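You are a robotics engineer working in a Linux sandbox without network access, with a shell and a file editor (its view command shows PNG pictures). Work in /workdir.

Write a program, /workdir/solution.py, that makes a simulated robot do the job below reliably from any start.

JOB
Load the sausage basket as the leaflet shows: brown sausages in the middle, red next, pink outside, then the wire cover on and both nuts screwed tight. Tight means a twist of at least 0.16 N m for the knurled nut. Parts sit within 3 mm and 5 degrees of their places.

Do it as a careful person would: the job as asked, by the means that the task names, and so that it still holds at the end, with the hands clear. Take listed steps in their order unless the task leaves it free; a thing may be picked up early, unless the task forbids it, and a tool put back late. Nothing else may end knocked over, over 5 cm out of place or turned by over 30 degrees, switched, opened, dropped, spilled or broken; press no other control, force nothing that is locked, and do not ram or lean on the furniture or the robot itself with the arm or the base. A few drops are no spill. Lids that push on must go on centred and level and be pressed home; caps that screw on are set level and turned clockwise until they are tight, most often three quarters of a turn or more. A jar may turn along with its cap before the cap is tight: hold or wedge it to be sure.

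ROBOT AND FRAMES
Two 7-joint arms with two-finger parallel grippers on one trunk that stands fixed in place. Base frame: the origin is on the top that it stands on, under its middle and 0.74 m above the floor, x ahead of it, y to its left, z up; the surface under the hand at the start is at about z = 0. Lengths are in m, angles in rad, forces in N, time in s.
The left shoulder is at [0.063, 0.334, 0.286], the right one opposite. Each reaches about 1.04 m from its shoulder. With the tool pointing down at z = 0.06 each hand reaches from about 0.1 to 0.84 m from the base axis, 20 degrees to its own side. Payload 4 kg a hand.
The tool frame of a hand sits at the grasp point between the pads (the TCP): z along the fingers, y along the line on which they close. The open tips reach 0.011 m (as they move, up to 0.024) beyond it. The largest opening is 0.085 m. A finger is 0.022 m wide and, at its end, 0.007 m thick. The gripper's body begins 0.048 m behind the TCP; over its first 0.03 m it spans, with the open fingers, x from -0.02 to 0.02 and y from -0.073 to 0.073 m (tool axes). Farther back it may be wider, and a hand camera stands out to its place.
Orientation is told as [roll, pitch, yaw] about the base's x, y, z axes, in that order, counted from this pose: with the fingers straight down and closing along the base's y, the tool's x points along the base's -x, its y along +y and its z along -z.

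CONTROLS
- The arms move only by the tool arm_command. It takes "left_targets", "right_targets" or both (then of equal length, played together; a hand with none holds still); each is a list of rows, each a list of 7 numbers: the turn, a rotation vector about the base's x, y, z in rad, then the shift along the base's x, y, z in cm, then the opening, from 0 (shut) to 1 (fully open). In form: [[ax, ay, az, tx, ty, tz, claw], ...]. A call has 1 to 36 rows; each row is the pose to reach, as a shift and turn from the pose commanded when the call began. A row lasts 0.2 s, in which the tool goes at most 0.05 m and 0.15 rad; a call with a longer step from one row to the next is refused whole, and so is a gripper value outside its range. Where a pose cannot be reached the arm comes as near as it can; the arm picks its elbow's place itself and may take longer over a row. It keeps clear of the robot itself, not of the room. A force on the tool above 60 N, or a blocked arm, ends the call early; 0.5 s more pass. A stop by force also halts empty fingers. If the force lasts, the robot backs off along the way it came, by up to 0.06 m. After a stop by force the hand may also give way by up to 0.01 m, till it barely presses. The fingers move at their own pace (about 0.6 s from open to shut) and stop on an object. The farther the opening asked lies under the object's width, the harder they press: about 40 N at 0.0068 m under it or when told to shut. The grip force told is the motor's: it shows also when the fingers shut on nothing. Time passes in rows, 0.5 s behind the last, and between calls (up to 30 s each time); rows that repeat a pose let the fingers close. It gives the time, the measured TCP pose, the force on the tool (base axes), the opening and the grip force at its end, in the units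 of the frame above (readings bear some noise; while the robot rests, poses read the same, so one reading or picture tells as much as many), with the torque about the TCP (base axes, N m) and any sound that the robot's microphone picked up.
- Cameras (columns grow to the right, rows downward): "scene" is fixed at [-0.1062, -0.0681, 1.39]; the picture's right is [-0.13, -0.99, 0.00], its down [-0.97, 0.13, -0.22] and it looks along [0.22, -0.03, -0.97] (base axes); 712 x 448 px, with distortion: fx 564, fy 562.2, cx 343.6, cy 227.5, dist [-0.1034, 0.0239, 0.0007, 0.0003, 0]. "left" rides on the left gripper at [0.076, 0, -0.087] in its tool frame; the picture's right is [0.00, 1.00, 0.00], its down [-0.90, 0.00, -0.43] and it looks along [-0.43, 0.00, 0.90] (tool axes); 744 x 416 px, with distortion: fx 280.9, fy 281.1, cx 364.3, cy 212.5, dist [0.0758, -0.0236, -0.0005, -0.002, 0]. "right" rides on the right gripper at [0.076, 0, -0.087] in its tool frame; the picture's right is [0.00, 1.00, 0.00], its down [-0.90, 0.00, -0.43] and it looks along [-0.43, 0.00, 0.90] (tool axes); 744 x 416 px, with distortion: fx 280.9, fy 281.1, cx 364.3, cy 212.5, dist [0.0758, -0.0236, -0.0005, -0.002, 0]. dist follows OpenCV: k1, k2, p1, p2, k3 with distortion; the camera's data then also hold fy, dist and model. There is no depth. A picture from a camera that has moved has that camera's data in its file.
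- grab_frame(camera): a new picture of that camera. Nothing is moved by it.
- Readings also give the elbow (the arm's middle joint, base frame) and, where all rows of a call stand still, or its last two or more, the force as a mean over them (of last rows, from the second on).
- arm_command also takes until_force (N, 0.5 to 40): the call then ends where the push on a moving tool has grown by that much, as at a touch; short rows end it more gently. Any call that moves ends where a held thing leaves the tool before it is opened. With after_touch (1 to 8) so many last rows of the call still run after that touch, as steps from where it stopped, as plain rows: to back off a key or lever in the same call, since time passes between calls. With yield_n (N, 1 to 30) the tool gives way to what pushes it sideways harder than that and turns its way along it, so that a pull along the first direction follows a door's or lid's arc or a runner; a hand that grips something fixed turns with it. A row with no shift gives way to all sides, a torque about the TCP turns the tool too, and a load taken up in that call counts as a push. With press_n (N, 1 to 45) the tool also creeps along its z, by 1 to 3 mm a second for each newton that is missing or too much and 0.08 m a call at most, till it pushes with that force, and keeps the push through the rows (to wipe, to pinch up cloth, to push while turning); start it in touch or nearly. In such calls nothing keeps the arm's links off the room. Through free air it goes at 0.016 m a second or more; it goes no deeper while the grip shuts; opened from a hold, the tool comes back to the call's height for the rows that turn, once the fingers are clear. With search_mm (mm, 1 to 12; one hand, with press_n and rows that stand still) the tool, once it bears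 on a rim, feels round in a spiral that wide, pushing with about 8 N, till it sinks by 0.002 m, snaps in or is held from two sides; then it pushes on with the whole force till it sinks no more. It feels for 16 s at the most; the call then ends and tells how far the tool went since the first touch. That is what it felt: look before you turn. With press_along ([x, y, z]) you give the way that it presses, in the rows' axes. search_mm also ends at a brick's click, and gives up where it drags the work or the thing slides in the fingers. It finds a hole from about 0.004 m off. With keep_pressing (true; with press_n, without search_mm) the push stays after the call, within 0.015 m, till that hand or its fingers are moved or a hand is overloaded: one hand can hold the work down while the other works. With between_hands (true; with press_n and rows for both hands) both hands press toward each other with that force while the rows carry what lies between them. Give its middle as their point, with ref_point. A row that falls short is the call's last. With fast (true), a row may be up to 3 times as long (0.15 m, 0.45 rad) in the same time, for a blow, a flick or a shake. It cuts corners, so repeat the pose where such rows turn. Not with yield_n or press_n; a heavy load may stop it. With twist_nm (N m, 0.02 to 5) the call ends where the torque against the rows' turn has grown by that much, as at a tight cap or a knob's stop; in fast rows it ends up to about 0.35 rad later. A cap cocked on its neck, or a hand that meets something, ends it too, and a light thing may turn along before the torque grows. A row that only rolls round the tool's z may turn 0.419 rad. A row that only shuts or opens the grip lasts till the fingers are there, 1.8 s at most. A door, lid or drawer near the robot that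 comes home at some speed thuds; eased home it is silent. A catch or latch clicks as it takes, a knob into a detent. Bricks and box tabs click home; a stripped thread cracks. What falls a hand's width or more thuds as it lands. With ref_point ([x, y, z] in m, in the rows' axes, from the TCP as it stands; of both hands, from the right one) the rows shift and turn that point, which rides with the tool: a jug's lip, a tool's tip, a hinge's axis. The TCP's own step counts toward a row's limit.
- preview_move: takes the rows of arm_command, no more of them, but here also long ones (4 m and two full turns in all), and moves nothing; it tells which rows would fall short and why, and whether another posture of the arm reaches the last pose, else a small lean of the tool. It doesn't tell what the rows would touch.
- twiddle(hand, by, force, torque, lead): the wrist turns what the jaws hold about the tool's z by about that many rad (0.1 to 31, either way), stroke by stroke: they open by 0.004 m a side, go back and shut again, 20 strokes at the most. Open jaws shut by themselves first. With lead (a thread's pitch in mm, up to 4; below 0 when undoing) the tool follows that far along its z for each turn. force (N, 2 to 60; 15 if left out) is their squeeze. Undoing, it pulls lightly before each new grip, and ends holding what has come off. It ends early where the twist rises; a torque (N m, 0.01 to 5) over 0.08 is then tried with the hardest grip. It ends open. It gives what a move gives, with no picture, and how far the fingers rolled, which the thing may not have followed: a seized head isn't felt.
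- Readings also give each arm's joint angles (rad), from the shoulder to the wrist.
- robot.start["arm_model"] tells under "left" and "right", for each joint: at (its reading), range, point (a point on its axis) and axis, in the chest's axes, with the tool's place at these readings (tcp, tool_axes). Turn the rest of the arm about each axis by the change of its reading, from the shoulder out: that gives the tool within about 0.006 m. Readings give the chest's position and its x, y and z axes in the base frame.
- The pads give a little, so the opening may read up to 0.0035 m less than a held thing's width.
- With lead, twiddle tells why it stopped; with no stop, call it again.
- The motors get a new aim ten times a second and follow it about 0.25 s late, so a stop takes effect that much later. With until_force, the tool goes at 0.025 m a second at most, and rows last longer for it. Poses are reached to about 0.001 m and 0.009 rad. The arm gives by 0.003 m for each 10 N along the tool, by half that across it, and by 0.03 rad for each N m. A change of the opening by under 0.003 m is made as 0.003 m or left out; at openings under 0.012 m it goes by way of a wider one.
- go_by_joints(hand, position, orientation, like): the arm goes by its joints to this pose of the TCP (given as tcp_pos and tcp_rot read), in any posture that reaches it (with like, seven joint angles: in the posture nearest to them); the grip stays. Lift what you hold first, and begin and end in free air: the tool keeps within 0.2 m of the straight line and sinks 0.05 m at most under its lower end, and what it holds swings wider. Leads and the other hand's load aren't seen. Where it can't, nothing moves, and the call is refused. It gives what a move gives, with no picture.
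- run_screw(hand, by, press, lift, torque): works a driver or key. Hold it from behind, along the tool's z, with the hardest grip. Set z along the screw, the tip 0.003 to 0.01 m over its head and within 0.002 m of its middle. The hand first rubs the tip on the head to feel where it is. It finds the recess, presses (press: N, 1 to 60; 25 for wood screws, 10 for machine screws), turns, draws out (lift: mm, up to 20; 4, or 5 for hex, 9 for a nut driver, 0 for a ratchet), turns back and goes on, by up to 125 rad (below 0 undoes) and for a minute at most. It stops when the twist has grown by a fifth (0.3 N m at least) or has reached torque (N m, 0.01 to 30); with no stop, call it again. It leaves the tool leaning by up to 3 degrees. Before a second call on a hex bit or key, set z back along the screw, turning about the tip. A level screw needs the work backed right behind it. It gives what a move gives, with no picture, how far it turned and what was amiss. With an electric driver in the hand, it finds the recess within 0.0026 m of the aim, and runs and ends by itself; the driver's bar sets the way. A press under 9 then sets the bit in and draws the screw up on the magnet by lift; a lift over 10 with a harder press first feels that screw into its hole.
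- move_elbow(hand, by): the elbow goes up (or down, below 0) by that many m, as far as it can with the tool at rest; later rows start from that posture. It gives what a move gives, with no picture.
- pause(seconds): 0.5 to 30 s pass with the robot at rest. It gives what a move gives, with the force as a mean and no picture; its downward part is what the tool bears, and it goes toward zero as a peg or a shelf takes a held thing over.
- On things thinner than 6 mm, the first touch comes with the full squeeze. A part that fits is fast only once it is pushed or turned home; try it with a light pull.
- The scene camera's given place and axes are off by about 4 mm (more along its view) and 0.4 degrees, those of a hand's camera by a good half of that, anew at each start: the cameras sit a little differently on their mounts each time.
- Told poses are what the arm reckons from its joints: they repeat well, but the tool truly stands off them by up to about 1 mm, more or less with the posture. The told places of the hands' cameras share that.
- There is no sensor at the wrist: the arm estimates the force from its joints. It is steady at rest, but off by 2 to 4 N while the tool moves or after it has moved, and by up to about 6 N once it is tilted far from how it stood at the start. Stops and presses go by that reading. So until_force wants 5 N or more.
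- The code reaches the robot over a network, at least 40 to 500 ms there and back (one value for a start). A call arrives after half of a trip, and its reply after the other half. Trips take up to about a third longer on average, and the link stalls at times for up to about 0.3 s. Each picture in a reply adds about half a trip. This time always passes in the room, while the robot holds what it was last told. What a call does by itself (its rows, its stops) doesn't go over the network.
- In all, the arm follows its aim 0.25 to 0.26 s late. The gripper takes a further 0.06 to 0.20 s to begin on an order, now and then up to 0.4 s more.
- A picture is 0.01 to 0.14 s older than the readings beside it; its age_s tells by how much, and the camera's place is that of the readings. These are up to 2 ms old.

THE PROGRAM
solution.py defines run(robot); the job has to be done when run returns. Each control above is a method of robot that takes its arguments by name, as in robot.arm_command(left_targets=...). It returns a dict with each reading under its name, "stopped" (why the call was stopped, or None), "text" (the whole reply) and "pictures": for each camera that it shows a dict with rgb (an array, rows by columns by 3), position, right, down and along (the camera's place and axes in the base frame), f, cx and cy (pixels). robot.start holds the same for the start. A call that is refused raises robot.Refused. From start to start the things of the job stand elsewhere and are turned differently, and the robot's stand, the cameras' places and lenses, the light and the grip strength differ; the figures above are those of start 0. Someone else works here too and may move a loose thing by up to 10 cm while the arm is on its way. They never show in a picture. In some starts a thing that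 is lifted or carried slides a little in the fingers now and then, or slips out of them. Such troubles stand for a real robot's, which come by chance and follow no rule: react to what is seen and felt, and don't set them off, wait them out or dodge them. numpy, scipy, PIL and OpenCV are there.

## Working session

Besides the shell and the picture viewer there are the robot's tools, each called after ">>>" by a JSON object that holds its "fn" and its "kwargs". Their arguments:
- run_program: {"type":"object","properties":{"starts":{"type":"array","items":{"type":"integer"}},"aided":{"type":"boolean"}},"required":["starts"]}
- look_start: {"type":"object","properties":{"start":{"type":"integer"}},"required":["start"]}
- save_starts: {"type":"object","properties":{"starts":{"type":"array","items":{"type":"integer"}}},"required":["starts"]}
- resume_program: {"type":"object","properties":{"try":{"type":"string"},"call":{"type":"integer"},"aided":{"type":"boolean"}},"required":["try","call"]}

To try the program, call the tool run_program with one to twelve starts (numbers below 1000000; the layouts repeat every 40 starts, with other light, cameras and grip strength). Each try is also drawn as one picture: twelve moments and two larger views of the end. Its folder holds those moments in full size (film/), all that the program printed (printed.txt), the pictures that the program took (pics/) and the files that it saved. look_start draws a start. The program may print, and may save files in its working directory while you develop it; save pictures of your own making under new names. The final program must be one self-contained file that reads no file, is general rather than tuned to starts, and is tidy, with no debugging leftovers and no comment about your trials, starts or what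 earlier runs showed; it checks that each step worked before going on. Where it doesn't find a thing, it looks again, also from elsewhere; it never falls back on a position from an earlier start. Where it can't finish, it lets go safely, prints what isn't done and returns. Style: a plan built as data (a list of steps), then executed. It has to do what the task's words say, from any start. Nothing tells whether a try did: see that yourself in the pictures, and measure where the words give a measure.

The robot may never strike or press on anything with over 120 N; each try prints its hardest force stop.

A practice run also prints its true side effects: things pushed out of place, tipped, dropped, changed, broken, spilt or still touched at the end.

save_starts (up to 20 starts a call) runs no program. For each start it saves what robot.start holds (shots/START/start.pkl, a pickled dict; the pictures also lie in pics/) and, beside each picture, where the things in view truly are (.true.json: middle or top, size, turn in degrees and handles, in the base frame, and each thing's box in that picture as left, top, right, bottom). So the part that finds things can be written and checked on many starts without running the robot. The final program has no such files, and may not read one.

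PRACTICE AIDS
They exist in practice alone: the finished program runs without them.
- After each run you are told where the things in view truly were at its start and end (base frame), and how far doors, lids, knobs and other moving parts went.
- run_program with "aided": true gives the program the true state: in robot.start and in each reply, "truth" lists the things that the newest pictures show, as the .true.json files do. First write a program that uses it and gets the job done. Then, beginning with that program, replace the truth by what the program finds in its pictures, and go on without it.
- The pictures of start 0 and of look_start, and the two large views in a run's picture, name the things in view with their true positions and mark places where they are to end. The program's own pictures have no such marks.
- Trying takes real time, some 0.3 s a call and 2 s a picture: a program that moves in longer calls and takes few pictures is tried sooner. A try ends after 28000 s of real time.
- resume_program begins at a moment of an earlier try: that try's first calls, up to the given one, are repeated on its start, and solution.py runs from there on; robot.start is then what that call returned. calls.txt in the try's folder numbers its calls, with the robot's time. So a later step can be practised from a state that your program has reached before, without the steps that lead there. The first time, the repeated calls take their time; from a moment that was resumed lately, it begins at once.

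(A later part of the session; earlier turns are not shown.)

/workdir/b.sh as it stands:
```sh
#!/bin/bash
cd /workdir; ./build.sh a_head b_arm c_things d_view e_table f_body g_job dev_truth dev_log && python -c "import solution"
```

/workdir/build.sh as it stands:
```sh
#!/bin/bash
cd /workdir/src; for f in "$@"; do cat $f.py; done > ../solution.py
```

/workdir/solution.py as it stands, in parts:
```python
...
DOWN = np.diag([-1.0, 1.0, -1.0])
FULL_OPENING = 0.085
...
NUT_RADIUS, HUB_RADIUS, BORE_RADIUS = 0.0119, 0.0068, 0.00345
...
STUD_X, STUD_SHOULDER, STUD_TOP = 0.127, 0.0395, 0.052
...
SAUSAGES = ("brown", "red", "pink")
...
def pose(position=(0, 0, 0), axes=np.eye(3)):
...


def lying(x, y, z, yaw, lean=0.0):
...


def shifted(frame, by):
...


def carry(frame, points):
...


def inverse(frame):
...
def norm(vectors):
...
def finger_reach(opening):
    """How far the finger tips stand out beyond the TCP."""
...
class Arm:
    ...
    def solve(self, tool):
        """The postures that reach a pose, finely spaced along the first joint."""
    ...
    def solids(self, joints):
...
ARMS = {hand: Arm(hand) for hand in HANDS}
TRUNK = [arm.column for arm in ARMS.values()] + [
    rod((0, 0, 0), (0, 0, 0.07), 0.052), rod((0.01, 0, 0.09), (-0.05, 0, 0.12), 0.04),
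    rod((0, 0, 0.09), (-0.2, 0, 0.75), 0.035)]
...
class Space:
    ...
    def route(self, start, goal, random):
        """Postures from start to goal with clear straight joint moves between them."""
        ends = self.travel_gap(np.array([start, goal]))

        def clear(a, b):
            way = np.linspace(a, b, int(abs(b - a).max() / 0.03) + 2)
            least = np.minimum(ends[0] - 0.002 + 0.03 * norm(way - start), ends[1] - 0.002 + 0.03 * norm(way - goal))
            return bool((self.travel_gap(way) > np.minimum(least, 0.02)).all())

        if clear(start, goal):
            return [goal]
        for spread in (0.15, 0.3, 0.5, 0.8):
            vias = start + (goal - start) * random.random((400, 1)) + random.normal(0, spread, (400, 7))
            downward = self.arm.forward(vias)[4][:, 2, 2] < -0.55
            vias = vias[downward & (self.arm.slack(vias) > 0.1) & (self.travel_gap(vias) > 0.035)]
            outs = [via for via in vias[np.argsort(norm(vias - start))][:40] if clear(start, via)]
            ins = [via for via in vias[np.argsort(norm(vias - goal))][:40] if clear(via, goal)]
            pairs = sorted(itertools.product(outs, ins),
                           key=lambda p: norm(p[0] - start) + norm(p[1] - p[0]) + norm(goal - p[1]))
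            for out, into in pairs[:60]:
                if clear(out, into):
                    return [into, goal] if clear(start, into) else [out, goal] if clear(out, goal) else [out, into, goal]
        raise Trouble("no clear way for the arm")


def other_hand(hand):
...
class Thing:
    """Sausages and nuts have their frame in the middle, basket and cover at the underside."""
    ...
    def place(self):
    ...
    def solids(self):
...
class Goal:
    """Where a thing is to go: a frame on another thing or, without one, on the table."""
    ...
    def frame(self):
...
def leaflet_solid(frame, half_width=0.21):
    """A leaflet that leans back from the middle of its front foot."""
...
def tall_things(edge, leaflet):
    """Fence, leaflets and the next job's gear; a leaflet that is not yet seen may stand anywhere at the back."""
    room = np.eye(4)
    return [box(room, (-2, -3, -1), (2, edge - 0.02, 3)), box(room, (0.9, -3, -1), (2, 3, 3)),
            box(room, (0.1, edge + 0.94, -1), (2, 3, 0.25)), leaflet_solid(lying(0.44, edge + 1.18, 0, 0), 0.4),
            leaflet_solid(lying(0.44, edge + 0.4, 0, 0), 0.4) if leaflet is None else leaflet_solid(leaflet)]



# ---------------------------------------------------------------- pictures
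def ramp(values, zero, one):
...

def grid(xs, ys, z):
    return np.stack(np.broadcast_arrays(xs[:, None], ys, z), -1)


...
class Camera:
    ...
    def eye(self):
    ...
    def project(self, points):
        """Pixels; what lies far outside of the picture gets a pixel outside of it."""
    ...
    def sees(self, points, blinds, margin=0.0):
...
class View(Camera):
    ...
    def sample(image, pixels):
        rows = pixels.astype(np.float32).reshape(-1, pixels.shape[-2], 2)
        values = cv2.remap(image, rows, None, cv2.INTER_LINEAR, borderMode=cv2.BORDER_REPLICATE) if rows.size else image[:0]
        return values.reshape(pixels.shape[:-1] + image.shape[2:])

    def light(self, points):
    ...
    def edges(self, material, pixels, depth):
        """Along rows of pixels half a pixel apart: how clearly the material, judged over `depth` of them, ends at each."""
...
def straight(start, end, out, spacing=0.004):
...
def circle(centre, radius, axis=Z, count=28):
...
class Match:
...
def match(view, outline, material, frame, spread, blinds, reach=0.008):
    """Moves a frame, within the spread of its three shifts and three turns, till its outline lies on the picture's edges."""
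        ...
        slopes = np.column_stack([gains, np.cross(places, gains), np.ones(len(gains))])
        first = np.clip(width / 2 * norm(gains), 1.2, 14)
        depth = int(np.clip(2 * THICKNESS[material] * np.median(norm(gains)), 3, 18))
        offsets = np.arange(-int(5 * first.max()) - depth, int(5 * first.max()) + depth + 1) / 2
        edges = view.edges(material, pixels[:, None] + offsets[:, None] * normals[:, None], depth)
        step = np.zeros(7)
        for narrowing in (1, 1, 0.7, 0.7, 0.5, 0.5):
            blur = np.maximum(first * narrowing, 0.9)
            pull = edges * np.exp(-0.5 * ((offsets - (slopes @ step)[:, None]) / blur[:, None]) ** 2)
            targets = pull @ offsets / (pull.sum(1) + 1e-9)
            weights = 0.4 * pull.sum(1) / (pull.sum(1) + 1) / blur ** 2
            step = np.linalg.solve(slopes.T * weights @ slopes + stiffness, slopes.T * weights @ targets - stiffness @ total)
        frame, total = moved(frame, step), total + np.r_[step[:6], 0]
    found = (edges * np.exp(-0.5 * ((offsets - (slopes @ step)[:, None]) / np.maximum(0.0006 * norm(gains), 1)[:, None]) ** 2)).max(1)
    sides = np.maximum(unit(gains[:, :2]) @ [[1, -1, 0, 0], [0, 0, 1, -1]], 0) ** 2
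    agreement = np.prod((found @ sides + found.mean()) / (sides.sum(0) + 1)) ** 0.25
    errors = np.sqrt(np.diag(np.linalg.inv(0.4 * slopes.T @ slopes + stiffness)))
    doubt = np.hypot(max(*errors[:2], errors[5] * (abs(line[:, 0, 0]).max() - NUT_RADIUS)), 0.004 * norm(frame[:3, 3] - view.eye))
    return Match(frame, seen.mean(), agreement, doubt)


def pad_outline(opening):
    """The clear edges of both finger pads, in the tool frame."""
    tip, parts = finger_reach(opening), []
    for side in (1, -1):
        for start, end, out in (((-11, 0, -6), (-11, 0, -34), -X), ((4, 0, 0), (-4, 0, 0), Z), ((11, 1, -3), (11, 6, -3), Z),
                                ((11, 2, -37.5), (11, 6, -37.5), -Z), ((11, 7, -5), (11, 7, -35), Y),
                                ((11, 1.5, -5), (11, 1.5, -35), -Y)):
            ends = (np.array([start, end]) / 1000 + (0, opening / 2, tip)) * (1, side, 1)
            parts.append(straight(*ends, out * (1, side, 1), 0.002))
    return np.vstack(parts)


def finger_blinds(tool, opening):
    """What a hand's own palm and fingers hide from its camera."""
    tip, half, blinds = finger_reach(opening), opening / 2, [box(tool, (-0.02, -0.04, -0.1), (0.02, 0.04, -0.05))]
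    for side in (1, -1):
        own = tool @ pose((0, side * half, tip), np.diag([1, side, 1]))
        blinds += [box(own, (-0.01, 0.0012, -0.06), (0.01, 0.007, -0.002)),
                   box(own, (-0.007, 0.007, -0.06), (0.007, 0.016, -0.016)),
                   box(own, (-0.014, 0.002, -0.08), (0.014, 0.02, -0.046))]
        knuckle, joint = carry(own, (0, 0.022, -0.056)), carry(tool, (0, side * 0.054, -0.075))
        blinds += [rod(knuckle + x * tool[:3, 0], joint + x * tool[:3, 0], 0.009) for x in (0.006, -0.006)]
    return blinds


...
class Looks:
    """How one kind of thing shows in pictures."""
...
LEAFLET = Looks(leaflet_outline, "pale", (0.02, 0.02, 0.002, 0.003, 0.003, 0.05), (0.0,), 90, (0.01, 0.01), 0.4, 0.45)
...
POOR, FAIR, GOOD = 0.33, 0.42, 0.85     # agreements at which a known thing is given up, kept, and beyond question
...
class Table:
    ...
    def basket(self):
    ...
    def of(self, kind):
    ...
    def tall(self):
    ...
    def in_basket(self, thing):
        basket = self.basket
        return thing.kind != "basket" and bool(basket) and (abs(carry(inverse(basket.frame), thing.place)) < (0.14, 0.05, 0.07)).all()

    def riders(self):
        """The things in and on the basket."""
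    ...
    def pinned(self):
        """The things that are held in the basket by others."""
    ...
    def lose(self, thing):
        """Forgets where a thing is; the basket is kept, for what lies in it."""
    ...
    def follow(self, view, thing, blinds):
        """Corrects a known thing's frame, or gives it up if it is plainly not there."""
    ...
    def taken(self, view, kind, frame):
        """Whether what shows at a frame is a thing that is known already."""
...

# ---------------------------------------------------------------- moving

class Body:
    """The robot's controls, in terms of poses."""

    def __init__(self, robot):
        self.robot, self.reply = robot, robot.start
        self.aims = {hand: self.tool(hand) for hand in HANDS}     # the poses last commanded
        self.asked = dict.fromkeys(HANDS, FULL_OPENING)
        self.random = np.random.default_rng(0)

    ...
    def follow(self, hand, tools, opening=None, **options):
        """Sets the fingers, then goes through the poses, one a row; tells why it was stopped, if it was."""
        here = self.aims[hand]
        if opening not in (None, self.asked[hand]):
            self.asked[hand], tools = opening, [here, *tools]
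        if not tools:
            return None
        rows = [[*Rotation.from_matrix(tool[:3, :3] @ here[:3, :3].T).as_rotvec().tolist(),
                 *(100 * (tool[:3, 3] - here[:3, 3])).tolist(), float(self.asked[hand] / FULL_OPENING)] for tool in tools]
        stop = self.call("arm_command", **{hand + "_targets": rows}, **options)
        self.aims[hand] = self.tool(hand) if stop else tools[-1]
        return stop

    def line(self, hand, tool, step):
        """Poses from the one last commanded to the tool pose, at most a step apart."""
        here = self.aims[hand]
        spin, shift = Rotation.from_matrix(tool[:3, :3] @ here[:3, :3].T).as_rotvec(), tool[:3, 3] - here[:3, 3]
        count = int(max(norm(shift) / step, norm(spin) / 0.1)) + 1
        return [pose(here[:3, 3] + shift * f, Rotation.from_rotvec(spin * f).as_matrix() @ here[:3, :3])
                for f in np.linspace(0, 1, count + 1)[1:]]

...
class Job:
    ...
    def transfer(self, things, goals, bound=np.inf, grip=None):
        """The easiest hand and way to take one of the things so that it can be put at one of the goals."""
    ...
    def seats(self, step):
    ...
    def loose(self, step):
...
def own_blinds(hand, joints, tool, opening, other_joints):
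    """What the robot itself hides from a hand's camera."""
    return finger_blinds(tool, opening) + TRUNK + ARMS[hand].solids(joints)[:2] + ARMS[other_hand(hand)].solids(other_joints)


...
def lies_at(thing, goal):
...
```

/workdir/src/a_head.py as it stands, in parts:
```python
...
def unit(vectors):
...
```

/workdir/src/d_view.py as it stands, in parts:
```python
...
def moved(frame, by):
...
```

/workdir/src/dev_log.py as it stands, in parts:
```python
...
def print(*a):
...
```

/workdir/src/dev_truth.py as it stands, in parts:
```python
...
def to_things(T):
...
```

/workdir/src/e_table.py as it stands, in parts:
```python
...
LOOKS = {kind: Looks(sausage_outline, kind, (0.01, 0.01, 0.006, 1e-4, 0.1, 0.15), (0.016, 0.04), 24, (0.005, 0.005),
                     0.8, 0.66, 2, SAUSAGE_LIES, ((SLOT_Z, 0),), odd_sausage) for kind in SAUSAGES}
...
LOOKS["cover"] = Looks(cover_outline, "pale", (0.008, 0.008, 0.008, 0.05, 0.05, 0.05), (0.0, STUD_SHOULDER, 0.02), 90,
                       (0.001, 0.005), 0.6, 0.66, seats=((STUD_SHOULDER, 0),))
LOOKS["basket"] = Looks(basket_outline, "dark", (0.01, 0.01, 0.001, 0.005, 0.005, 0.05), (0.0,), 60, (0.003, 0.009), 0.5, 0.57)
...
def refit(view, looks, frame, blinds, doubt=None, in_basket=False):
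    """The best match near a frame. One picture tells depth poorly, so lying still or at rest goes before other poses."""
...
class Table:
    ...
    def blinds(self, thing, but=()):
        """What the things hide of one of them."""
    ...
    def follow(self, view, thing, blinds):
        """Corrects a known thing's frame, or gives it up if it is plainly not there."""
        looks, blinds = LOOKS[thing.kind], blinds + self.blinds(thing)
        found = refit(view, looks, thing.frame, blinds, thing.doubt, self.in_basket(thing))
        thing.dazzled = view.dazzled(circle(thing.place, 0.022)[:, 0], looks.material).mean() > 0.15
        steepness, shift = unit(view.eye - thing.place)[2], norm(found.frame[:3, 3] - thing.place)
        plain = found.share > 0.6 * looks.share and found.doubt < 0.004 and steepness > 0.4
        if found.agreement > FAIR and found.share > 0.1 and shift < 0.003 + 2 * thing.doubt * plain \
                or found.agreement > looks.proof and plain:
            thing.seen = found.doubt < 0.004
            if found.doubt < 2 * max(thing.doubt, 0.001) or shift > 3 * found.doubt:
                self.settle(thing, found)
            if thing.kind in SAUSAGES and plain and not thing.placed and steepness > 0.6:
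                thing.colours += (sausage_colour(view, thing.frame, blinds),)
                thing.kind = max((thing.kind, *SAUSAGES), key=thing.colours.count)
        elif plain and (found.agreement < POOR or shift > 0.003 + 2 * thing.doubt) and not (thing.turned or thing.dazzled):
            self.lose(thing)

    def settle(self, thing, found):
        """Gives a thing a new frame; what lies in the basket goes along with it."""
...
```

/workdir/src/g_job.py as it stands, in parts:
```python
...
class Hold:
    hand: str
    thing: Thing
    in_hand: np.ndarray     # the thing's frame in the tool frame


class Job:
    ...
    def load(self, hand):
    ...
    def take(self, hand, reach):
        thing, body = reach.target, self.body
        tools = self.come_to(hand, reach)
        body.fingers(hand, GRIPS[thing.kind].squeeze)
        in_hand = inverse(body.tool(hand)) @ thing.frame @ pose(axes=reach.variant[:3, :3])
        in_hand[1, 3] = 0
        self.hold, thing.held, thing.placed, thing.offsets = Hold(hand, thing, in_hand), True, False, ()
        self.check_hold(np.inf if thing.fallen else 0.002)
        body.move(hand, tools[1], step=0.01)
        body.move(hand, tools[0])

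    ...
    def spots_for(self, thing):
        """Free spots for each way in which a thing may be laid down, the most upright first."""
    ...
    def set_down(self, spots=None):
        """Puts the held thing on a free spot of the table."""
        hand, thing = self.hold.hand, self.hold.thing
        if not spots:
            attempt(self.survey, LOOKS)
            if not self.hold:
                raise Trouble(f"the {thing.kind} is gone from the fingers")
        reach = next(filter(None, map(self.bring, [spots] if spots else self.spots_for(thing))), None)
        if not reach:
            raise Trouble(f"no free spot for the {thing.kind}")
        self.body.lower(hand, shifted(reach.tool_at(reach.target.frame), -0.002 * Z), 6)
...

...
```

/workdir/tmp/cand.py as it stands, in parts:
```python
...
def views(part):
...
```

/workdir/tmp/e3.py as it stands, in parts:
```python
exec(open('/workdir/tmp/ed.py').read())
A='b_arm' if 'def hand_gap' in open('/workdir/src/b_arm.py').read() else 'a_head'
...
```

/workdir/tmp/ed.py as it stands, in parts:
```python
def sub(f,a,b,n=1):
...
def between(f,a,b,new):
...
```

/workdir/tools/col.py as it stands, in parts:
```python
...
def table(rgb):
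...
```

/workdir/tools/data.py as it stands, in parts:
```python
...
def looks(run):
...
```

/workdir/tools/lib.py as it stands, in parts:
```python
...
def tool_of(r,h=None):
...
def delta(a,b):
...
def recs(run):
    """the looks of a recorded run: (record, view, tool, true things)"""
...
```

```bash
cd /workdir; export OMP_NUM_THREADS=1; cat > tmp/bcov.py <<'E'
exec(open('/workdir/tools/lib.py').read())
import glob
D=pickle.load(open('tmp/bstat0.pkl','rb'))+pickle.load(open('tmp/bstat1.pkl','rb'))
rng=np.random.default_rng(0); out=[]
for run in sorted({d[0] for d in D if d[2]=='cover'})[int(sys.argv[1])::2]:
    I=[d[1] for d in D if d[0]==run and d[2]=='cover']; I=range(min(I)-1,min(I)+3)
    for r in recs(run):
        if r['i'] not in I: continue
        things=to_things(r['truth'])[0]; T=tool_of(r); C=[u for u in things if u.kind=='cover']; B=[t for t in things if t.kind=='basket']
        if not C or not B or C[0].place[2]<0.05: continue
        t=B[0]; v=r['view'](); bl=r['bl']+[s for u in things if u is not t for s in u.blinds()]
        for k in range(6):
            p=np.r_[rng.normal(0,0.0012),rng.normal(0,0.0015),0,0,0,rng.normal(0,0.01)]; f=moved(t.frame,p)
            m=refit(v,LOOKS['basket'],f,bl,0.0013)
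            out.append((C[0].place[2],m.agreement,m.share,m.doubt,*delta(t.frame,f),*delta(t.frame,m.frame)))
pickle.dump(out,open(f'tmp/bcov{sys.argv[1]}.pkl','wb'))
E
(python tmp/bcov.py 0 & python tmp/bcov.py 1; wait) 2>&1 | tail; python - <<'E'
import pickle,numpy as np
A=np.array(pickle.load(open('/workdir/tmp/bcov0.pkl','rb'))+pickle.load(open('/workdir/tmp/bcov1.pkl','rb')))
z,a,s,d=A[:,:4].T; rms=lambda x:np.sqrt((x**2).mean(0)).round(2)
for n,k in (('high',z>0.1),('low',z<0.1)):
  for m,j in (('good len',(a>.42)&(s>.1)&(d<0.0026)),('good nolen',(a>.42)&(s>.1)&(d>=0.0026)),('low share',(a>.42)&(s<=.1)),('poor',a<=.42)):
    q=k&j
    if q.sum(): print(n,m,q.sum(),'before',rms(A[q][:,[4,5,9]]),'after',rms(A[q][:,[10,11,15]]),'max',abs(A[q][:,[10,11,15]]).max(0).round(1))
E
```

```text
high good len 77 before [1.32 1.4  0.54] after [0.73 0.74 0.36] max [1.8 1.7 1. ]
high good nolen 1 before [1.71 0.2  0.44] after [0.12 0.65 0.4 ] max [0.1 0.6 0.4]
high low share 53 before [1.31 1.63 0.57] after [1.3  1.04 0.24] max [7.  1.8 0.5]
high poor 1 before [1.71 0.68 0.21] after [0.03 0.94 0.39] max [0.  0.9 0.4]
low good len 37 before [1.22 1.24 0.4 ] after [0.81 1.33 0.5 ] max [1.4 2.2 1. ]
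low good nolen 80 before [1.32 1.47 0.56] after [1.35 0.66 0.4 ] max [3.6 1.4 0.9]
low low share 11 before [1.34 1.91 0.51] after [1.73 0.9  1.1 ] max [2.9 1.8 2.2]
low poor 28 before [1.39 1.43 0.45] after [1.34 0.64 0.34] max [2.6 2.3 0.8]
```

```bash
cd /workdir; export OMP_NUM_THREADS=1; cp -r src src_bak7; cat tmp/ed.py; python - <<'E'
exec(open('/workdir/tmp/ed.py').read())
sub('e_table','''            if found.doubt < 2 * max(thing.doubt, 0.001) or shift > 3 * found.doubt:
                self.settle(thing, found)
''','''            ahead = unit(thing.place - view.eye) @ view.frame[:3, 2] > 0.85
            if found.doubt < (2 if ahead else 0.7) * max(thing.doubt, 0.001) or shift > 3 * found.doubt:
                self.settle(thing, found)
            elif thing is self.basket and any(other.held for other in self.things):
                self.settle(thing, replace(found, doubt=thing.doubt))   # for aiming, even a part of it counts
''')
sub('g_job','''    in_hand: np.ndarray     # the thing's frame in the tool frame
''','''    in_hand: np.ndarray     # the thing's frame in the tool frame
    origin: Goal            # where it was taken from
''')
sub('g_job','''        self.hold, thing.held, thing.placed, thing.offsets = Hold(hand, thing, in_hand), True, False, ()
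''','''        self.hold = Hold(hand, thing, in_hand, Goal(thing.frame))
        thing.held, thing.placed, thing.offsets = True, False, ()
''')
sub('g_job','''        """Puts the held thing on a free spot of the table."""''','''        """Puts the held thing on a free spot of the table or, if there is none, back where it was."""''')
sub('g_job','''        reach = next(filter(None, map(self.bring, [spots] if spots else self.spots_for(thing))), None)
''','''        choices = [spots] if spots else [*self.spots_for(thing), [self.hold.origin]]
        reach = next(filter(None, map(self.bring, choices)), None)
''')
E
./b.sh; head -20 runs/036_start61/log.txt | cut -c1-200; python tmp/why.py 036_start61 cover 1 7
```

```text
def sub(f,a,b,n=1):
    p=f'/workdir/src/{f}.py'; s=open(p).read(); assert s.count(a)>=1,(f,a); assert n==0 or s.count(a)==n,(f,a,s.count(a)); open(p,'w').write(s.replace(a,b))
def between(f,a,b,new):
    p=f'/workdir/src/{f}.py'; s=open(p).read(); i=s.index(a); j=s.index(b,i) if b else len(s); open(p,'w').write(s[:i]+new+s[j:])
  look0 l t0 z0.29 miss['basket', 'cover', 'brown', 'red', 'pink']
  look0 r t0 z0.25 miss['basket', 'cover', 'brown', 'red', 'pink']
  look1 r t26 z0.32 miss['cover', 'brown'] ba(0.1,0.1,-0.7,0.2°)
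  look2 r t39 z0.28 miss['cover'] ba(0.2,-0.8,-0.5,0.2°)
  look3 l t61 z0.21 miss['cover'] ba(-0.4,-0.1,-0.6,0.1°)
  look4 r t80 z0.21 miss['cover'] ba(-0.4,-0.0,-0.6,0.4°)
  look5 r t93 z0.28 miss['cover'] ba(-0.5,0.2,-0.5,0.2°)
PRINT no clear way for the arm
PRINT not found: cover
  look6 r t103 z0.21 miss[] ba(-0.5,-0.1,-0.7,0.1°) co(0.1,-0.3,-0.5,-0.3°)
inspect
  look7 r t113 z0.14 miss[] ba(-0.5,-0.1,-0.7,0.1°) br(-0.6,0.4,-0.5,-0.4°)
  look8 r t116 z0.06 miss[] br(-0.3,0.1,-0.4,-0.4°)
  lower short -0.6
take right brown open 0.022 F 8.1 cost 0.1 pitch 0.15
  held a 0.6 s 0.93 [ 0.   0.  -0.3] -0.0
  look9 r t131 z0.14 miss[] ba(0.2,-0.2,-1.2,0.1°) br*(-1.3,0.1,-0.7,-0.2°)
  held a 0.77 s 0.93 [ 0.1 -0.1 -0.4] 0.0
  look10 r t133 z0.07 miss[] ba(0.4,-0.4,-0.7,0.1°) br*(-0.4,0.4,-0.4,-0.2°)
   stop arm_command stopped in row 8 (right hand): the force on the tool changed by as muc
1 [394.  -81.    0.5] d0.43 a0.83 s0.45 doubt1.8 False rank [0] 3
2 [394.  -81.    0.5] d0.42 a0.81 s0.54 doubt1.7 False rank [0] 6
3 [394.  -81.    0.5] d0.42 a0.78 s0.61 doubt1.7 False rank [0] 3
4 [394.  -81.    0.5] d0.40 a0.92 s0.37 doubt1.7 False rank [0] 6
5 [394.  -81.    0.5] d0.48 a0.83 s0.26 doubt2.1 False rank [0] 7
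6 [394.  -81.    0.5] d0.35 a0.81 s0.82 doubt1.4 False rank [0] 3
7 [394.  -81.    0.5] d0.41 a0.00 s0.00 doubt1000.0 False rank [] 0
```

```bash
cd /workdir; python - <<'E'
exec(open('/workdir/tmp/ed.py').read())
sub('e_table','(0.001, 0.005), 0.6, 0.66, seats','(0.001, 0.005), 0.5, 0.66, seats')
E
cd src; awk 'length>120{print FILENAME":"FNR": "length": "$0}' a_head.py b_arm.py c_things.py d_view.py e_table.py f_body.py g_job.py; python -m pyflakes --version; python -m pycodestyle --version
```

```text
b_arm.py:179: 121:                     return [into, goal] if clear(start, into) else [out, goal] if clear(out, goal) else [out, into, goal]
c_things.py:181: 124:     """The turns of a frame that serve alike, with their costs. Fingers (balls) are raised till they are above the floor."""
d_view.py:66: 123:         samples = self.sample(tones, self.project(ground[self.sees(ground, []) & (unit(self.eye - ground)[..., 2] > 0.4)]))
d_view.py:88: 124:         values = cv2.remap(image, rows, None, cv2.INTER_LINEAR, borderMode=cv2.BORDER_REPLICATE) if rows.size else image[:0]
d_view.py:99: 123:         """Along rows of pixels half a pixel apart: how clearly the material, judged over `depth` of them, ends at each."""
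d_view.py:158: 128:     """The rims and the bore that the nut does not hide itself; from the side, where its ridges mislead, the bare silhouette."""
d_view.py:174: 128:     eyelets = [circle(np.array([x, 0, 0.003]), r, count=n) for x in (STUD_X, -STUD_X) for r, n in ((0.0092, 28), (-0.0038, 14))]
d_view.py:207: 125:     """Moves a frame, within the spread of its three shifts and three turns, till its outline lies on the picture's edges."""
d_view.py:231: 125:             step = np.linalg.solve(slopes.T * weights @ slopes + stiffness, slopes.T * weights @ targets - stiffness @ total)
d_view.py:233: 134:     found = (edges * np.exp(-0.5 * ((offsets - (slopes @ step)[:, None]) / np.maximum(0.0006 * norm(gains), 1)[:, None]) ** 2)).max(1)
d_view.py:237: 130:     doubt = np.hypot(max(*errors[:2], errors[5] * (abs(line[:, 0, 0]).max() - NUT_RADIUS)), 0.004 * norm(frame[:3, 3] - view.eye))
d_view.py:245: 125:         for start, end, out in (((-11, 0, -6), (-11, 0, -34), -X), ((4, 0, 0), (-4, 0, 0), Z), ((11, 1, -3), (11, 6, -3), Z),
d_view.py:271: 123:     best = max((match(view, lambda eye: pads, None, shifted(view.frame, view.frame[:3, :2] @ step), [0.004] * 6, [], 0.005)
e_table.py:60: 127: LOOKS["basket"] = Looks(basket_outline, "dark", (0.01, 0.01, 0.001, 0.005, 0.005, 0.05), (0.0,), 60, (0.003, 0.009), 0.5, 0.57)
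e_table.py:73: 121:     """The best match near a frame. One picture tells depth poorly, so lying still or at rest goes before other poses."""
e_table.py:135: 127:     peaks = np.argwhere((best == ndimage.maximum_filter(best, 13)) & (best > max(0.12, 0.5 * best.max() * (looks.count == 1))))
e_table.py:136: 126:     return [lying(*fine[i, j, :2], height, yaws[which[i, j]]) for i, j in sorted(peaks, key=lambda p: -best[tuple(p)])[:most]]
e_table.py:192: 126:         others = [solid for other in self.things if other not in (thing, *but) and not other.lost for solid in other.blinds()]
e_table.py:197: 134:         return thing.kind != "basket" and bool(basket) and (abs(carry(inverse(basket.frame), thing.place)) < (0.14, 0.05, 0.07)).all()
e_table.py:206: 126:         kinds = SAUSAGES * any(thing.kind == "cover" for thing in riders) + ("cover",) * any(thing.turned for thing in riders)
e_table.py:211: 122:         self.interest = np.maximum(self.interest, 0.03 + ramp(norm((self.cells - place)[..., :2]), radius + 0.05, radius))
e_table.py:229: 133:             for thing in [thing for kind in kinds for thing in self.of(kind) if not thing.held and (inspection or not thing.placed)]:
e_table.py:253: 123:         for found in sorted((refit(view, LEAFLET, start, blinds) for start in starts), key=lambda found: -found.agreement):
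e_table.py:280: 123:         elif plain and (found.agreement < POOR or shift > 0.003 + 2 * thing.doubt) and not (thing.turned or thing.dazzled):
e_table.py:312: 133:         blinds += [solid for rider in riders for solid in Thing(rider.kind, thing.frame @ inverse(old.frame) @ rider.frame).blinds()]
e_table.py:316: 140:         if (found.agreement < looks.proof or found.share < looks.share * (0.6 if riders else 1) or found.doubt > 0.005 * max(view.eye[2], 1)
f_body.py:17: 128:         return pose(self.reply[hand + "_tcp_pos"], Rotation.from_euler("xyz", self.reply[hand + "_tcp_rot"]).as_matrix() @ DOWN)
f_body.py:57: 122:                  *(100 * (tool[:3, 3] - here[:3, 3])).tolist(), float(self.asked[hand] / FULL_OPENING)] for tool in tools]
g_job.py:64: 129:             return weights @ (camera.sees(points, blinds + self.table.tall(), 0.01) & (norm(points - camera.eye) < 1.3 * height))
g_job.py:71: 126:         for (seen, tool), hand in itertools.product(sorted(views, key=lambda view: -view[0]), [hold.hand] if hold else hands):
g_job.py:108: 132:         points = carry(self.table.basket.frame, grid(np.linspace(-0.14, 0.14, 9), np.linspace(-0.06, 0.06, 5), 0.03)).reshape(-1, 3)
g_job.py:112: 123:                 offsets = tuple((thing.place - goal.frame[:3, 3])[:2] for goal in self.seats(step) if lies_at(thing, goal))
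g_job.py:356: 125:             things = (strays + [thing for thing in self.loose(step) if thing.fallen or thing.hemmed])[:1] or self.loose(step)
g_job.py:372: 125:         """Moves a thing to a free spot, as upright as one grip allows, and best to one from which the goals are in reach."""
g_job.py:381: 122:                 better = self.transfer([Thing(kind, spot.frame)], goals, 3) and self.transfer(things, [spot], bound, grip)
g_job.py:483: 125:     return finger_blinds(tool, opening) + TRUNK + ARMS[hand].solids(joints)[:2] + ARMS[other_hand(hand)].solids(other_joints)
python3.13: No module named pyflakes
python3.13: No module named pycodestyle
```

```bash
cd /workdir; export OMP_NUM_THREADS=1; python - <<'E'
exec(open('/workdir/tmp/ed.py').read())
sub('b_arm','''                if clear(out, into):
                    return [into, goal] if clear(start, into) else [out, goal] if clear(out, goal) else [out, into, goal]
''','''                if clear(out, into):
                    vias = [into] if clear(start, into) else [out] if clear(out, goal) else [out, into]
                    return [*vias, goal]
''')
sub('c_things','''"""The turns of a frame that serve alike, with their costs. Fingers (balls) are raised till they are above the floor."""''',
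 '''"""The turns of a frame that serve alike, with their costs. The fingers' balls are raised above the floor."""''')
sub('c_things','''leaflet_solid(leaflet)]


''','''leaflet_solid(leaflet)]
''')
sub('d_view','''        samples = self.sample(tones, self.project(ground[self.sees(ground, []) & (unit(self.eye - ground)[..., 2] > 0.4)]))
''','''        ground = ground[self.sees(ground, []) & (unit(self.eye - ground)[..., 2] > 0.4)]
        samples = self.sample(tones, self.project(ground))
''')
sub('d_view','''        rows = pixels.astype(np.float32).reshape(-1, pixels.shape[-2], 2)
        values = cv2.remap(image, rows, None, cv2.INTER_LINEAR, borderMode=cv2.BORDER_REPLICATE) if rows.size else image[:0]
        return values.reshape(pixels.shape[:-1] + image.shape[2:])
''','''        shape = pixels.shape[:-1] + image.shape[2:]
        if not pixels.size:
            return np.zeros(shape)
        rows = pixels.astype(np.float32).reshape(-1, pixels.shape[-2], 2)
        return cv2.remap(image, rows, None, cv2.INTER_LINEAR, borderMode=cv2.BORDER_REPLICATE).reshape(shape)
''')
sub('d_view','''"""Along rows of pixels half a pixel apart: how clearly the material, judged over `depth` of them, ends at each."""''',
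 '''"""Along rows of points half a pixel apart: how clearly the material, judged over `depth`, ends at each."""''')
sub('d_view','''"""The rims and the bore that the nut does not hide itself; from the side, where its ridges mislead, the bare silhouette."""''',
 '''"""The rims and the bore that show; from the side, where the ridges mislead, the bare silhouette."""''')
sub('d_view','''    eyelets = [circle(np.array([x, 0, 0.003]), r, count=n) for x in (STUD_X, -STUD_X) for r, n in ((0.0092, 28), (-0.0038, 14))]
''','''    eyelets = [circle(np.array([x, 0, 0.003]), radius, count=count)
               for x in (STUD_X, -STUD_X) for radius, count in ((0.0092, 28), (-0.0038, 14))]
''')
sub('d_view','''"""Moves a frame, within the spread of its three shifts and three turns, till its outline lies on the picture's edges."""''',
 '''"""Moves a frame, within the spread of its three shifts and three turns, till its outline lies on edges."""''')
sub('d_view','''            pull = edges * np.exp(-0.5 * ((offsets - (slopes @ step)[:, None]) / blur[:, None]) ** 2)
''','''            pull = edges * bells(offsets, slopes @ step, blur)
''')
sub('d_view','''            weights = 0.4 * pull.sum(1) / (pull.sum(1) + 1) / blur ** 2
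            step = np.linalg.solve(slopes.T * weights @ slopes + stiffness, slopes.T * weights @ targets - stiffness @ total)
''','''            weighted = slopes.T * 0.4 * pull.sum(1) / (pull.sum(1) + 1) / blur ** 2
            step = np.linalg.solve(weighted @ slopes + stiffness, weighted @ targets - stiffness @ total)
''')
sub('d_view','''    found = (edges * np.exp(-0.5 * ((offsets - (slopes @ step)[:, None]) / np.maximum(0.0006 * norm(gains), 1)[:, None]) ** 2)).max(1)
''','''    found = (edges * bells(offsets, slopes @ step, np.maximum(0.0006 * norm(gains), 1))).max(1)
''')
sub('d_view','''def grid(xs, ys, z):''','''def bells(values, middles, widths):
    """A row of weights for the values round each of the middles."""
    return np.exp(-0.5 * ((values - middles[:, None]) / widths[:, None]) ** 2)


def grid(xs, ys, z):''')
sub('d_view','''    doubt = np.hypot(max(*errors[:2], errors[5] * (abs(line[:, 0, 0]).max() - NUT_RADIUS)), 0.004 * norm(frame[:3, 3] - view.eye))
    return Match(frame, seen.mean(), agreement, doubt)
''','''    error = max(*errors[:2], errors[5] * (abs(line[:, 0, 0]).max() - NUT_RADIUS))
    return Match(frame, seen.mean(), agreement, np.hypot(error, 0.004 * norm(frame[:3, 3] - view.eye)))
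''')
between('d_view','def pad_outline(opening):','def finger_blinds','''PAD_EDGES = (   # from, to (in mm from the middle of a pad's tip) and the way out
    ((-11, 0, -6), (-11, 0, -34), -X), ((4, 0, 0), (-4, 0, 0), Z), ((11, 1, -3), (11, 6, -3), Z),
    ((11, 2, -37.5), (11, 6, -37.5), -Z), ((11, 7, -5), (11, 7, -35), Y), ((11, 1.5, -5), (11, 1.5, -35), -Y))


def pad_outline(opening):
    """The clear edges of both finger pads, in the tool frame."""
    tip = 0, opening / 2, finger_reach(opening)
    return np.vstack([straight(*(np.array([start, end]) / 1000 + tip) * mirror, out * mirror, 0.002)
                      for mirror in ((1, 1, 1), (1, -1, 1)) for start, end, out in PAD_EDGES])


''')
sub('d_view','''    best = max((match(view, lambda eye: pads, None, shifted(view.frame, view.frame[:3, :2] @ step), [0.004] * 6, [], 0.005)
                for step in itertools.product((0, 0.003, -0.003), repeat=2)), key=lambda found: found.agreement)
''','''    starts = [view.frame @ pose((x, y, 0)) for x, y in itertools.product((0, 0.003, -0.003), repeat=2)]
    best = max((match(view, lambda eye: pads, None, start, [0.004] * 6, [], 0.005) for start in starts),
               key=lambda found: found.agreement)
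''')
sub('e_table','''LOOKS["basket"] = Looks(basket_outline, "dark", (0.01, 0.01, 0.001, 0.005, 0.005, 0.05), (0.0,), 60, (0.003, 0.009), 0.5, 0.57)
''','''LOOKS["basket"] = Looks(basket_outline, "dark", (0.01, 0.01, 0.001, 0.005, 0.005, 0.05), (0.0,), 60,
                        (0.003, 0.009), 0.5, 0.57)
''')
sub('e_table','''"""The best match near a frame. One picture tells depth poorly, so lying still or at rest goes before other poses."""''',
 '''"""The best match near a frame. One picture tells depth poorly, so poses that are unmoved or at rest go first."""''')
sub('e_table','''    peaks = np.argwhere((best == ndimage.maximum_filter(best, 13)) & (best > max(0.12, 0.5 * best.max() * (looks.count == 1))))
    return [lying(*fine[i, j, :2], height, yaws[which[i, j]]) for i, j in sorted(peaks, key=lambda p: -best[tuple(p)])[:most]]
''','''    least = max(0.12, 0.5 * best.max() * (looks.count == 1))
    peaks = np.argwhere((best == ndimage.maximum_filter(best, 13)) & (best > least))
    peaks = sorted(peaks, key=lambda peak: -best[tuple(peak)])[:most]
    return [lying(*fine[i, j, :2], height, yaws[which[i, j]]) for i, j in peaks]
''')
sub('e_table','''        others = [solid for other in self.things if other not in (thing, *but) and not other.lost for solid in other.blinds()]
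        return others + (thing.blinds()[:1] if thing.kind == "cover" else [])
''','''        others = [other for other in self.things if other not in (thing, *but) and not other.lost]
        handle = thing.blinds()[:1] if thing.kind == "cover" else []
        return [solid for other in others for solid in other.blinds()] + handle
''')
sub('e_table','''        basket = self.basket
        return thing.kind != "basket" and bool(basket) and (abs(carry(inverse(basket.frame), thing.place)) < (0.14, 0.05, 0.07)).all()
''','''        if thing.kind == "basket" or not self.basket:
            return False
        return (abs(carry(inverse(self.basket.frame), thing.place)) < (0.14, 0.05, 0.07)).all()
''')
sub('e_table','''        kinds = SAUSAGES * any(thing.kind == "cover" for thing in riders) + ("cover",) * any(thing.turned for thing in riders)
        return [thing for thing in riders if thing.kind in kinds]
''','''        covered, screwed_on = any(thing.kind == "cover" for thing in riders), any(thing.turned for thing in riders)
        return [thing for thing in riders if covered and thing.kind in SAUSAGES or screwed_on and thing.kind == "cover"]
''')
sub('e_table','''        self.interest = np.maximum(self.interest, 0.03 + ramp(norm((self.cells - place)[..., :2]), radius + 0.05, radius))
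''','''        near = ramp(norm((self.cells - place)[..., :2]), radius + 0.05, radius)
        self.interest = np.maximum(self.interest, 0.03 + near)
''')
sub('e_table','''            for thing in [thing for kind in kinds for thing in self.of(kind) if not thing.held and (inspection or not thing.placed)]:
                if thing not in self.pinned() and not (thing in self.riders() and self.basket.lost):
                    self.follow(view, thing, blinds)
''','''            for thing in [thing for kind in kinds for thing in self.of(kind)]:
                if not (thing.held or thing.placed and not inspection or thing in self.pinned()
                        or thing in self.riders() and self.basket.lost):
                    self.follow(view, thing, blinds)
''')
sub('e_table','''        for found in sorted((refit(view, LEAFLET, start, blinds) for start in starts), key=lambda found: -found.agreement):
''','''        matches = [refit(view, LEAFLET, start, blinds) for start in starts]
        for found in sorted(matches, key=lambda found: -found.agreement):
''')
sub('e_table','''        elif plain and (found.agreement < POOR or shift > 0.003 + 2 * thing.doubt) and not (thing.turned or thing.dazzled):
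            self.lose(thing)
''','''        elif plain and (found.agreement < POOR or shift > 0.003 + 2 * thing.doubt):
            if not (thing.turned or thing.dazzled):
                self.lose(thing)
''')
sub('e_table','''        blinds += [solid for rider in riders for solid in Thing(rider.kind, thing.frame @ inverse(old.frame) @ rider.frame).blinds()]
''','''        for rider in riders:
            blinds += Thing(rider.kind, thing.frame @ inverse(old.frame) @ rider.frame).blinds()
''')
sub('e_table','''        if (found.agreement < looks.proof or found.share < looks.share * (0.6 if riders else 1) or found.doubt > 0.005 * max(view.eye[2], 1)
                or self.taken(view, thing.kind, found.frame)
''','''        if (found.agreement < looks.proof or found.share < looks.share * (0.6 if riders else 1)
                or found.doubt > 0.005 * max(view.eye[2], 1) or self.taken(view, thing.kind, found.frame)
''')
sub('f_body','''        return pose(self.reply[hand + "_tcp_pos"], Rotation.from_euler("xyz", self.reply[hand + "_tcp_rot"]).as_matrix() @ DOWN)
''','''        axes = Rotation.from_euler("xyz", self.reply[hand + "_tcp_rot"]).as_matrix() @ DOWN
        return pose(self.reply[hand + "_tcp_pos"], axes)
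''')
sub('f_body','''        rows = [[*Rotation.from_matrix(tool[:3, :3] @ here[:3, :3].T).as_rotvec().tolist(),
                 *(100 * (tool[:3, 3] - here[:3, 3])).tolist(), float(self.asked[hand] / FULL_OPENING)] for tool in tools]
''','''        rows = [np.r_[spin, 100 * shift, self.asked[hand] / FULL_OPENING].tolist()
                for spin, shift in (change(here, tool) for tool in tools)]
''')
sub('f_body','''        spin, shift = Rotation.from_matrix(tool[:3, :3] @ here[:3, :3].T).as_rotvec(), tool[:3, 3] - here[:3, 3]
''','''        spin, shift = change(here, tool)
''')
sub('f_body','''
# ---------------------------------------------------------------- moving

''','''

# ---------------------------------------------------------------- moving

def change(start, end):
    """The rotation vector and the shift from one pose to another, in the base's axes."""
    return Rotation.from_matrix(end[:3, :3] @ start[:3, :3].T).as_rotvec(), end[:3, 3] - start[:3, 3]


''')
sub('g_job','''            return weights @ (camera.sees(points, blinds + self.table.tall(), 0.01) & (norm(points - camera.eye) < 1.3 * height))
''','''            near = norm(points - camera.eye) < 1.3 * height
            return weights @ (near & camera.sees(points, blinds + self.table.tall(), 0.01))
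''')
sub('g_job','''        for (seen, tool), hand in itertools.product(sorted(views, key=lambda view: -view[0]), [hold.hand] if hold else hands):
''','''        views.sort(key=lambda view: -view[0])
        for (seen, tool), hand in itertools.product(views, [hold.hand] if hold else hands):
''')
sub('g_job','''        points = carry(self.table.basket.frame, grid(np.linspace(-0.14, 0.14, 9), np.linspace(-0.06, 0.06, 5), 0.03)).reshape(-1, 3)
''','''        top = grid(np.linspace(-0.14, 0.14, 9), np.linspace(-0.06, 0.06, 5), 0.03).reshape(-1, 3)
        points = carry(self.table.basket.frame, top)
''')
sub('g_job','''                offsets = tuple((thing.place - goal.frame[:3, 3])[:2] for goal in self.seats(step) if lies_at(thing, goal))
''','''                seats = [goal for goal in self.seats(step) if lies_at(thing, goal)]
                offsets = tuple((thing.place - goal.frame[:3, 3])[:2] for goal in seats)
''')
sub('g_job','''            things = (strays + [thing for thing in self.loose(step) if thing.fallen or thing.hemmed])[:1] or self.loose(step)
''','''            awkward = [thing for thing in self.loose(step) if thing.fallen or thing.hemmed]
            things = (strays + awkward)[:1] or self.loose(step)
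''')
sub('g_job','''"""Moves a thing to a free spot, as upright as one grip allows, and best to one from which the goals are in reach."""''',
 '''"""Moves a thing to a free spot, as upright as one grip allows; best to one within reach of the goals."""''')
sub('g_job','''                better = self.transfer([Thing(kind, spot.frame)], goals, 3) and self.transfer(things, [spot], bound, grip)
''','''                onward = self.transfer([Thing(kind, spot.frame)], goals, 3)
                better = onward and self.transfer(things, [spot], bound, grip)
''')
sub('g_job','''    return finger_blinds(tool, opening) + TRUNK + ARMS[hand].solids(joints)[:2] + ARMS[other_hand(hand)].solids(other_joints)
''','''    arms = ARMS[hand].solids(joints)[:2] + ARMS[other_hand(hand)].solids(other_joints)
    return finger_blinds(tool, opening) + TRUNK + arms
''')
E
./build.sh a_head b_arm c_things d_view e_table f_body g_job; awk 'length>120' solution.py; grep -n -B3 -A2 '^# -----' solution.py | head -80; wc solution.py
python - <<'E'
import ast,re
s=open('/workdir/solution.py').read(); t=ast.parse(s)
names=set()
for n in ast.walk(t):
    if isinstance(n,(ast.FunctionDef,ast.ClassDef)): names.add(n.name)
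    if isinstance(n,ast.Name) and isinstance(n.ctx,ast.Store): names.add(n.id)
    if isinstance(n,ast.Attribute) and isinstance(n.ctx,ast.Store): names.add(n.attr)
    if isinstance(n,ast.alias): names.add(n.asname or n.name)
print([n for n in names if len(re.findall(r'\b'+n+r'\b',s))<2])
for f in ast.walk(t):
    if isinstance(f,ast.FunctionDef):
        st={n.id for n in ast.walk(f) if isinstance(n,ast.Name) and isinstance(n.ctx,ast.Store)}|{a.arg for a in f.args.args}
        ld={n.id for n in ast.walk(f) if isinstance(n,ast.Name) and isinstance(n.ctx,ast.Load)}
        u=st-ld-{'_','self'}
        if u: print(f.name,u)
E
```

```text
        samples = self.sample(tones, self.project(ground[self.sees(ground, []) & (unit(self.eye - ground)[..., 2] > 0.4)]))
        values = cv2.remap(image, rows, None, cv2.INTER_LINEAR, borderMode=cv2.BORDER_REPLICATE) if rows.size else image[:0]
        """Along rows of pixels half a pixel apart: how clearly the material, judged over `depth` of them, ends at each."""
    """The rims and the bore that the nut does not hide itself; from the side, where its ridges mislead, the bare silhouette."""
    eyelets = [circle(np.array([x, 0, 0.003]), r, count=n) for x in (STUD_X, -STUD_X) for r, n in ((0.0092, 28), (-0.0038, 14))]
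    """Moves a frame, within the spread of its three shifts and three turns, till its outline lies on the picture's edges."""
            step = np.linalg.solve(slopes.T * weights @ slopes + stiffness, slopes.T * weights @ targets - stiffness @ total)
    found = (edges * np.exp(-0.5 * ((offsets - (slopes @ step)[:, None]) / np.maximum(0.0006 * norm(gains), 1)[:, None]) ** 2)).max(1)
    doubt = np.hypot(max(*errors[:2], errors[5] * (abs(line[:, 0, 0]).max() - NUT_RADIUS)), 0.004 * norm(frame[:3, 3] - view.eye))
        for start, end, out in (((-11, 0, -6), (-11, 0, -34), -X), ((4, 0, 0), (-4, 0, 0), Z), ((11, 1, -3), (11, 6, -3), Z),
    best = max((match(view, lambda eye: pads, None, shifted(view.frame, view.frame[:3, :2] @ step), [0.004] * 6, [], 0.005)
LOOKS["basket"] = Looks(basket_outline, "dark", (0.01, 0.01, 0.001, 0.005, 0.005, 0.05), (0.0,), 60, (0.003, 0.009), 0.5, 0.57)
    """The best match near a frame. One picture tells depth poorly, so lying still or at rest goes before other poses."""
    peaks = np.argwhere((best == ndimage.maximum_filter(best, 13)) & (best > max(0.12, 0.5 * best.max() * (looks.count == 1))))
    return [lying(*fine[i, j, :2], height, yaws[which[i, j]]) for i, j in sorted(peaks, key=lambda p: -best[tuple(p)])[:most]]
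        others = [solid for other in self.things if other not in (thing, *but) and not other.lost for solid in other.blinds()]
        return thing.kind != "basket" and bool(basket) and (abs(carry(inverse(basket.frame), thing.place)) < (0.14, 0.05, 0.07)).all()
        kinds = SAUSAGES * any(thing.kind == "cover" for thing in riders) + ("cover",) * any(thing.turned for thing in riders)
        self.interest = np.maximum(self.interest, 0.03 + ramp(norm((self.cells - place)[..., :2]), radius + 0.05, radius))
            for thing in [thing for kind in kinds for thing in self.of(kind) if not thing.held and (inspection or not thing.placed)]:
        for found in sorted((refit(view, LEAFLET, start, blinds) for start in starts), key=lambda found: -found.agreement):
        elif plain and (found.agreement < POOR or shift > 0.003 + 2 * thing.doubt) and not (thing.turned or thing.dazzled):
        blinds += [solid for rider in riders for solid in Thing(rider.kind, thing.frame @ inverse(old.frame) @ rider.frame).blinds()]
        if (found.agreement < looks.proof or found.share < looks.share * (0.6 if riders else 1) or found.doubt > 0.005 * max(view.eye[2], 1)
        return pose(self.reply[hand + "_tcp_pos"], Rotation.from_euler("xyz", self.reply[hand + "_tcp_rot"]).as_matrix() @ DOWN)
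                 *(100 * (tool[:3, 3] - here[:3, 3])).tolist(), float(self.asked[hand] / FULL_OPENING)] for tool in tools]
            return weights @ (camera.sees(points, blinds + self.table.tall(), 0.01) & (norm(points - camera.eye) < 1.3 * height))
        for (seen, tool), hand in itertools.product(sorted(views, key=lambda view: -view[0]), [hold.hand] if hold else hands):
        points = carry(self.table.basket.frame, grid(np.linspace(-0.14, 0.14, 9), np.linspace(-0.06, 0.06, 5), 0.03)).reshape(-1, 3)
                offsets = tuple((thing.place - goal.frame[:3, 3])[:2] for goal in self.seats(step) if lies_at(thing, goal))
            things = (strays + [thing for thing in self.loose(step) if thing.fallen or thing.hemmed])[:1] or self.loose(step)
        """Moves a thing to a free spot, as upright as one grip allows, and best to one from which the goals are in reach."""
                better = self.transfer([Thing(kind, spot.frame)], goals, 3) and self.transfer(things, [spot], bound, grip)
    return finger_blinds(tool, opening) + TRUNK + ARMS[hand].solids(joints)[:2] + ARMS[other_hand(hand)].solids(other_joints)
32-    """A step did not work this time."""
33-
34-
35:# ---------------------------------------------------------------- geometry
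36-
37-def turn(axis, angle):
--
109-    return nearest
110-
111-
112:# ---------------------------------------------------------------- the robot's shape
113-
114-def finger_reach(opening):
--
295-    return HANDS[1 - HANDS.index(hand)]
296-
297-
298:# ---------------------------------------------------------------- things, and ways to take them
299-
300-BASKET_BARS = [bar for side in (1, -1) for bar in (
--
497-
498-
499-
500:# ---------------------------------------------------------------- pictures
501-
502-def ramp(values, zero, one):
--
604-        return sharp * ramp(slope, 1, 5) * ramp(ndimage.maximum_filter1d(step, 3, axis=1), 0.05, 0.45)
605-
606-
607:# ---------------------------------------------------------------- outlines
608-# An outline is an array with three vectors for each of its points: place, direction, and the way out of the thing.
609-
--
770-    return inverse(best.frame @ told) @ view.frame if best.agreement > 0.65 else None
771-
772-
773:# ---------------------------------------------------------------- finding things
774-
775-def unsupported(view, spots, on_board, blinds):
--
1109-                spots.append(Goal(frame))
1110-        return sorted(spots, key=lambda spot: norm(spot.frame[:3, 3] - self.basket.place - 0.1 * X))[:200:5]
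1111-
1112:# ---------------------------------------------------------------- moving
1113-
1114-class Body:
--
1207-
1208-
1209-
1210:# ---------------------------------------------------------------- the job
1211-
1212-SWEEPS = (3.0, 2.0, 1.4, 1.0, 0.6)      # strokes at a nut, as far as the room allows
 1763 11123 89832 solution.py
['run']
leaflet_outline {'eye'}Traceback (most recent call last):
  File "<stdin>", line 10, in <module>
  File "<string>", line 2, in sub
AssertionError: ('c_things', 'leaflet_solid(leaflet)]\n\n\n')
```

```bash
d=$(ls -td /tmp/bash_jobs.$UID/*/ | sed -n 2p); ls -la $d; tail -c 120 /workdir/src/c_things.py | od -c | tail -4; head -c 30 /workdir/src/d_view.py | od -c | head -2
```

```text
total 148
drwxr-xr-x 13 agent agent  4096 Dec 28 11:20 .
drwxr-xr-x 22 root  root   4096 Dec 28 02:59 ..
-rwxr-xr-x  1 agent agent   135 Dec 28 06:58 b.sh
-rwxr-xr-x  1 agent agent    80 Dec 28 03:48 build.sh
drwxr-xr-x  2 agent agent  4096 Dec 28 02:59 pics
drwxr-xr-x 74 agent agent  4096 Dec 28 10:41 runs
drwxr-xr-x 42 agent agent  4096 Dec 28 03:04 shots
-rw-r--r--  1 agent agent 89832 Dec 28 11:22 solution.py
drwxr-xr-x  3 agent agent  4096 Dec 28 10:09 src
drwxr-xr-x  3 agent agent  4096 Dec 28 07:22 src_bak4
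drwxr-xr-x  3 agent agent  4096 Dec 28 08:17 src_bak5
drwxr-xr-x  3 agent agent  4096 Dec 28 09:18 src_bak6
drwxr-xr-x  3 agent agent  4096 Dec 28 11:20 src_bak7
drwxr-xr-x  3 agent agent  4096 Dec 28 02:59 start0
drwxr-xr-x  2 agent agent  4096 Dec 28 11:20 tmp
drwxr-xr-x  2 agent agent  4096 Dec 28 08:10 tools
0000120   t       i   s       N   o   n   e       e   l   s   e       l
0000140   e   a   f   l   e   t   _   s   o   l   i   d   (   l   e   a
0000160   f   l   e   t   )   ]  \n  \n
0000170
0000000  \n  \n   #       -   -   -   -   -   -   -   -   -   -   -   -
0000020   -   -   -   -   -   -   -   -   -   -   -   -   -   -
```

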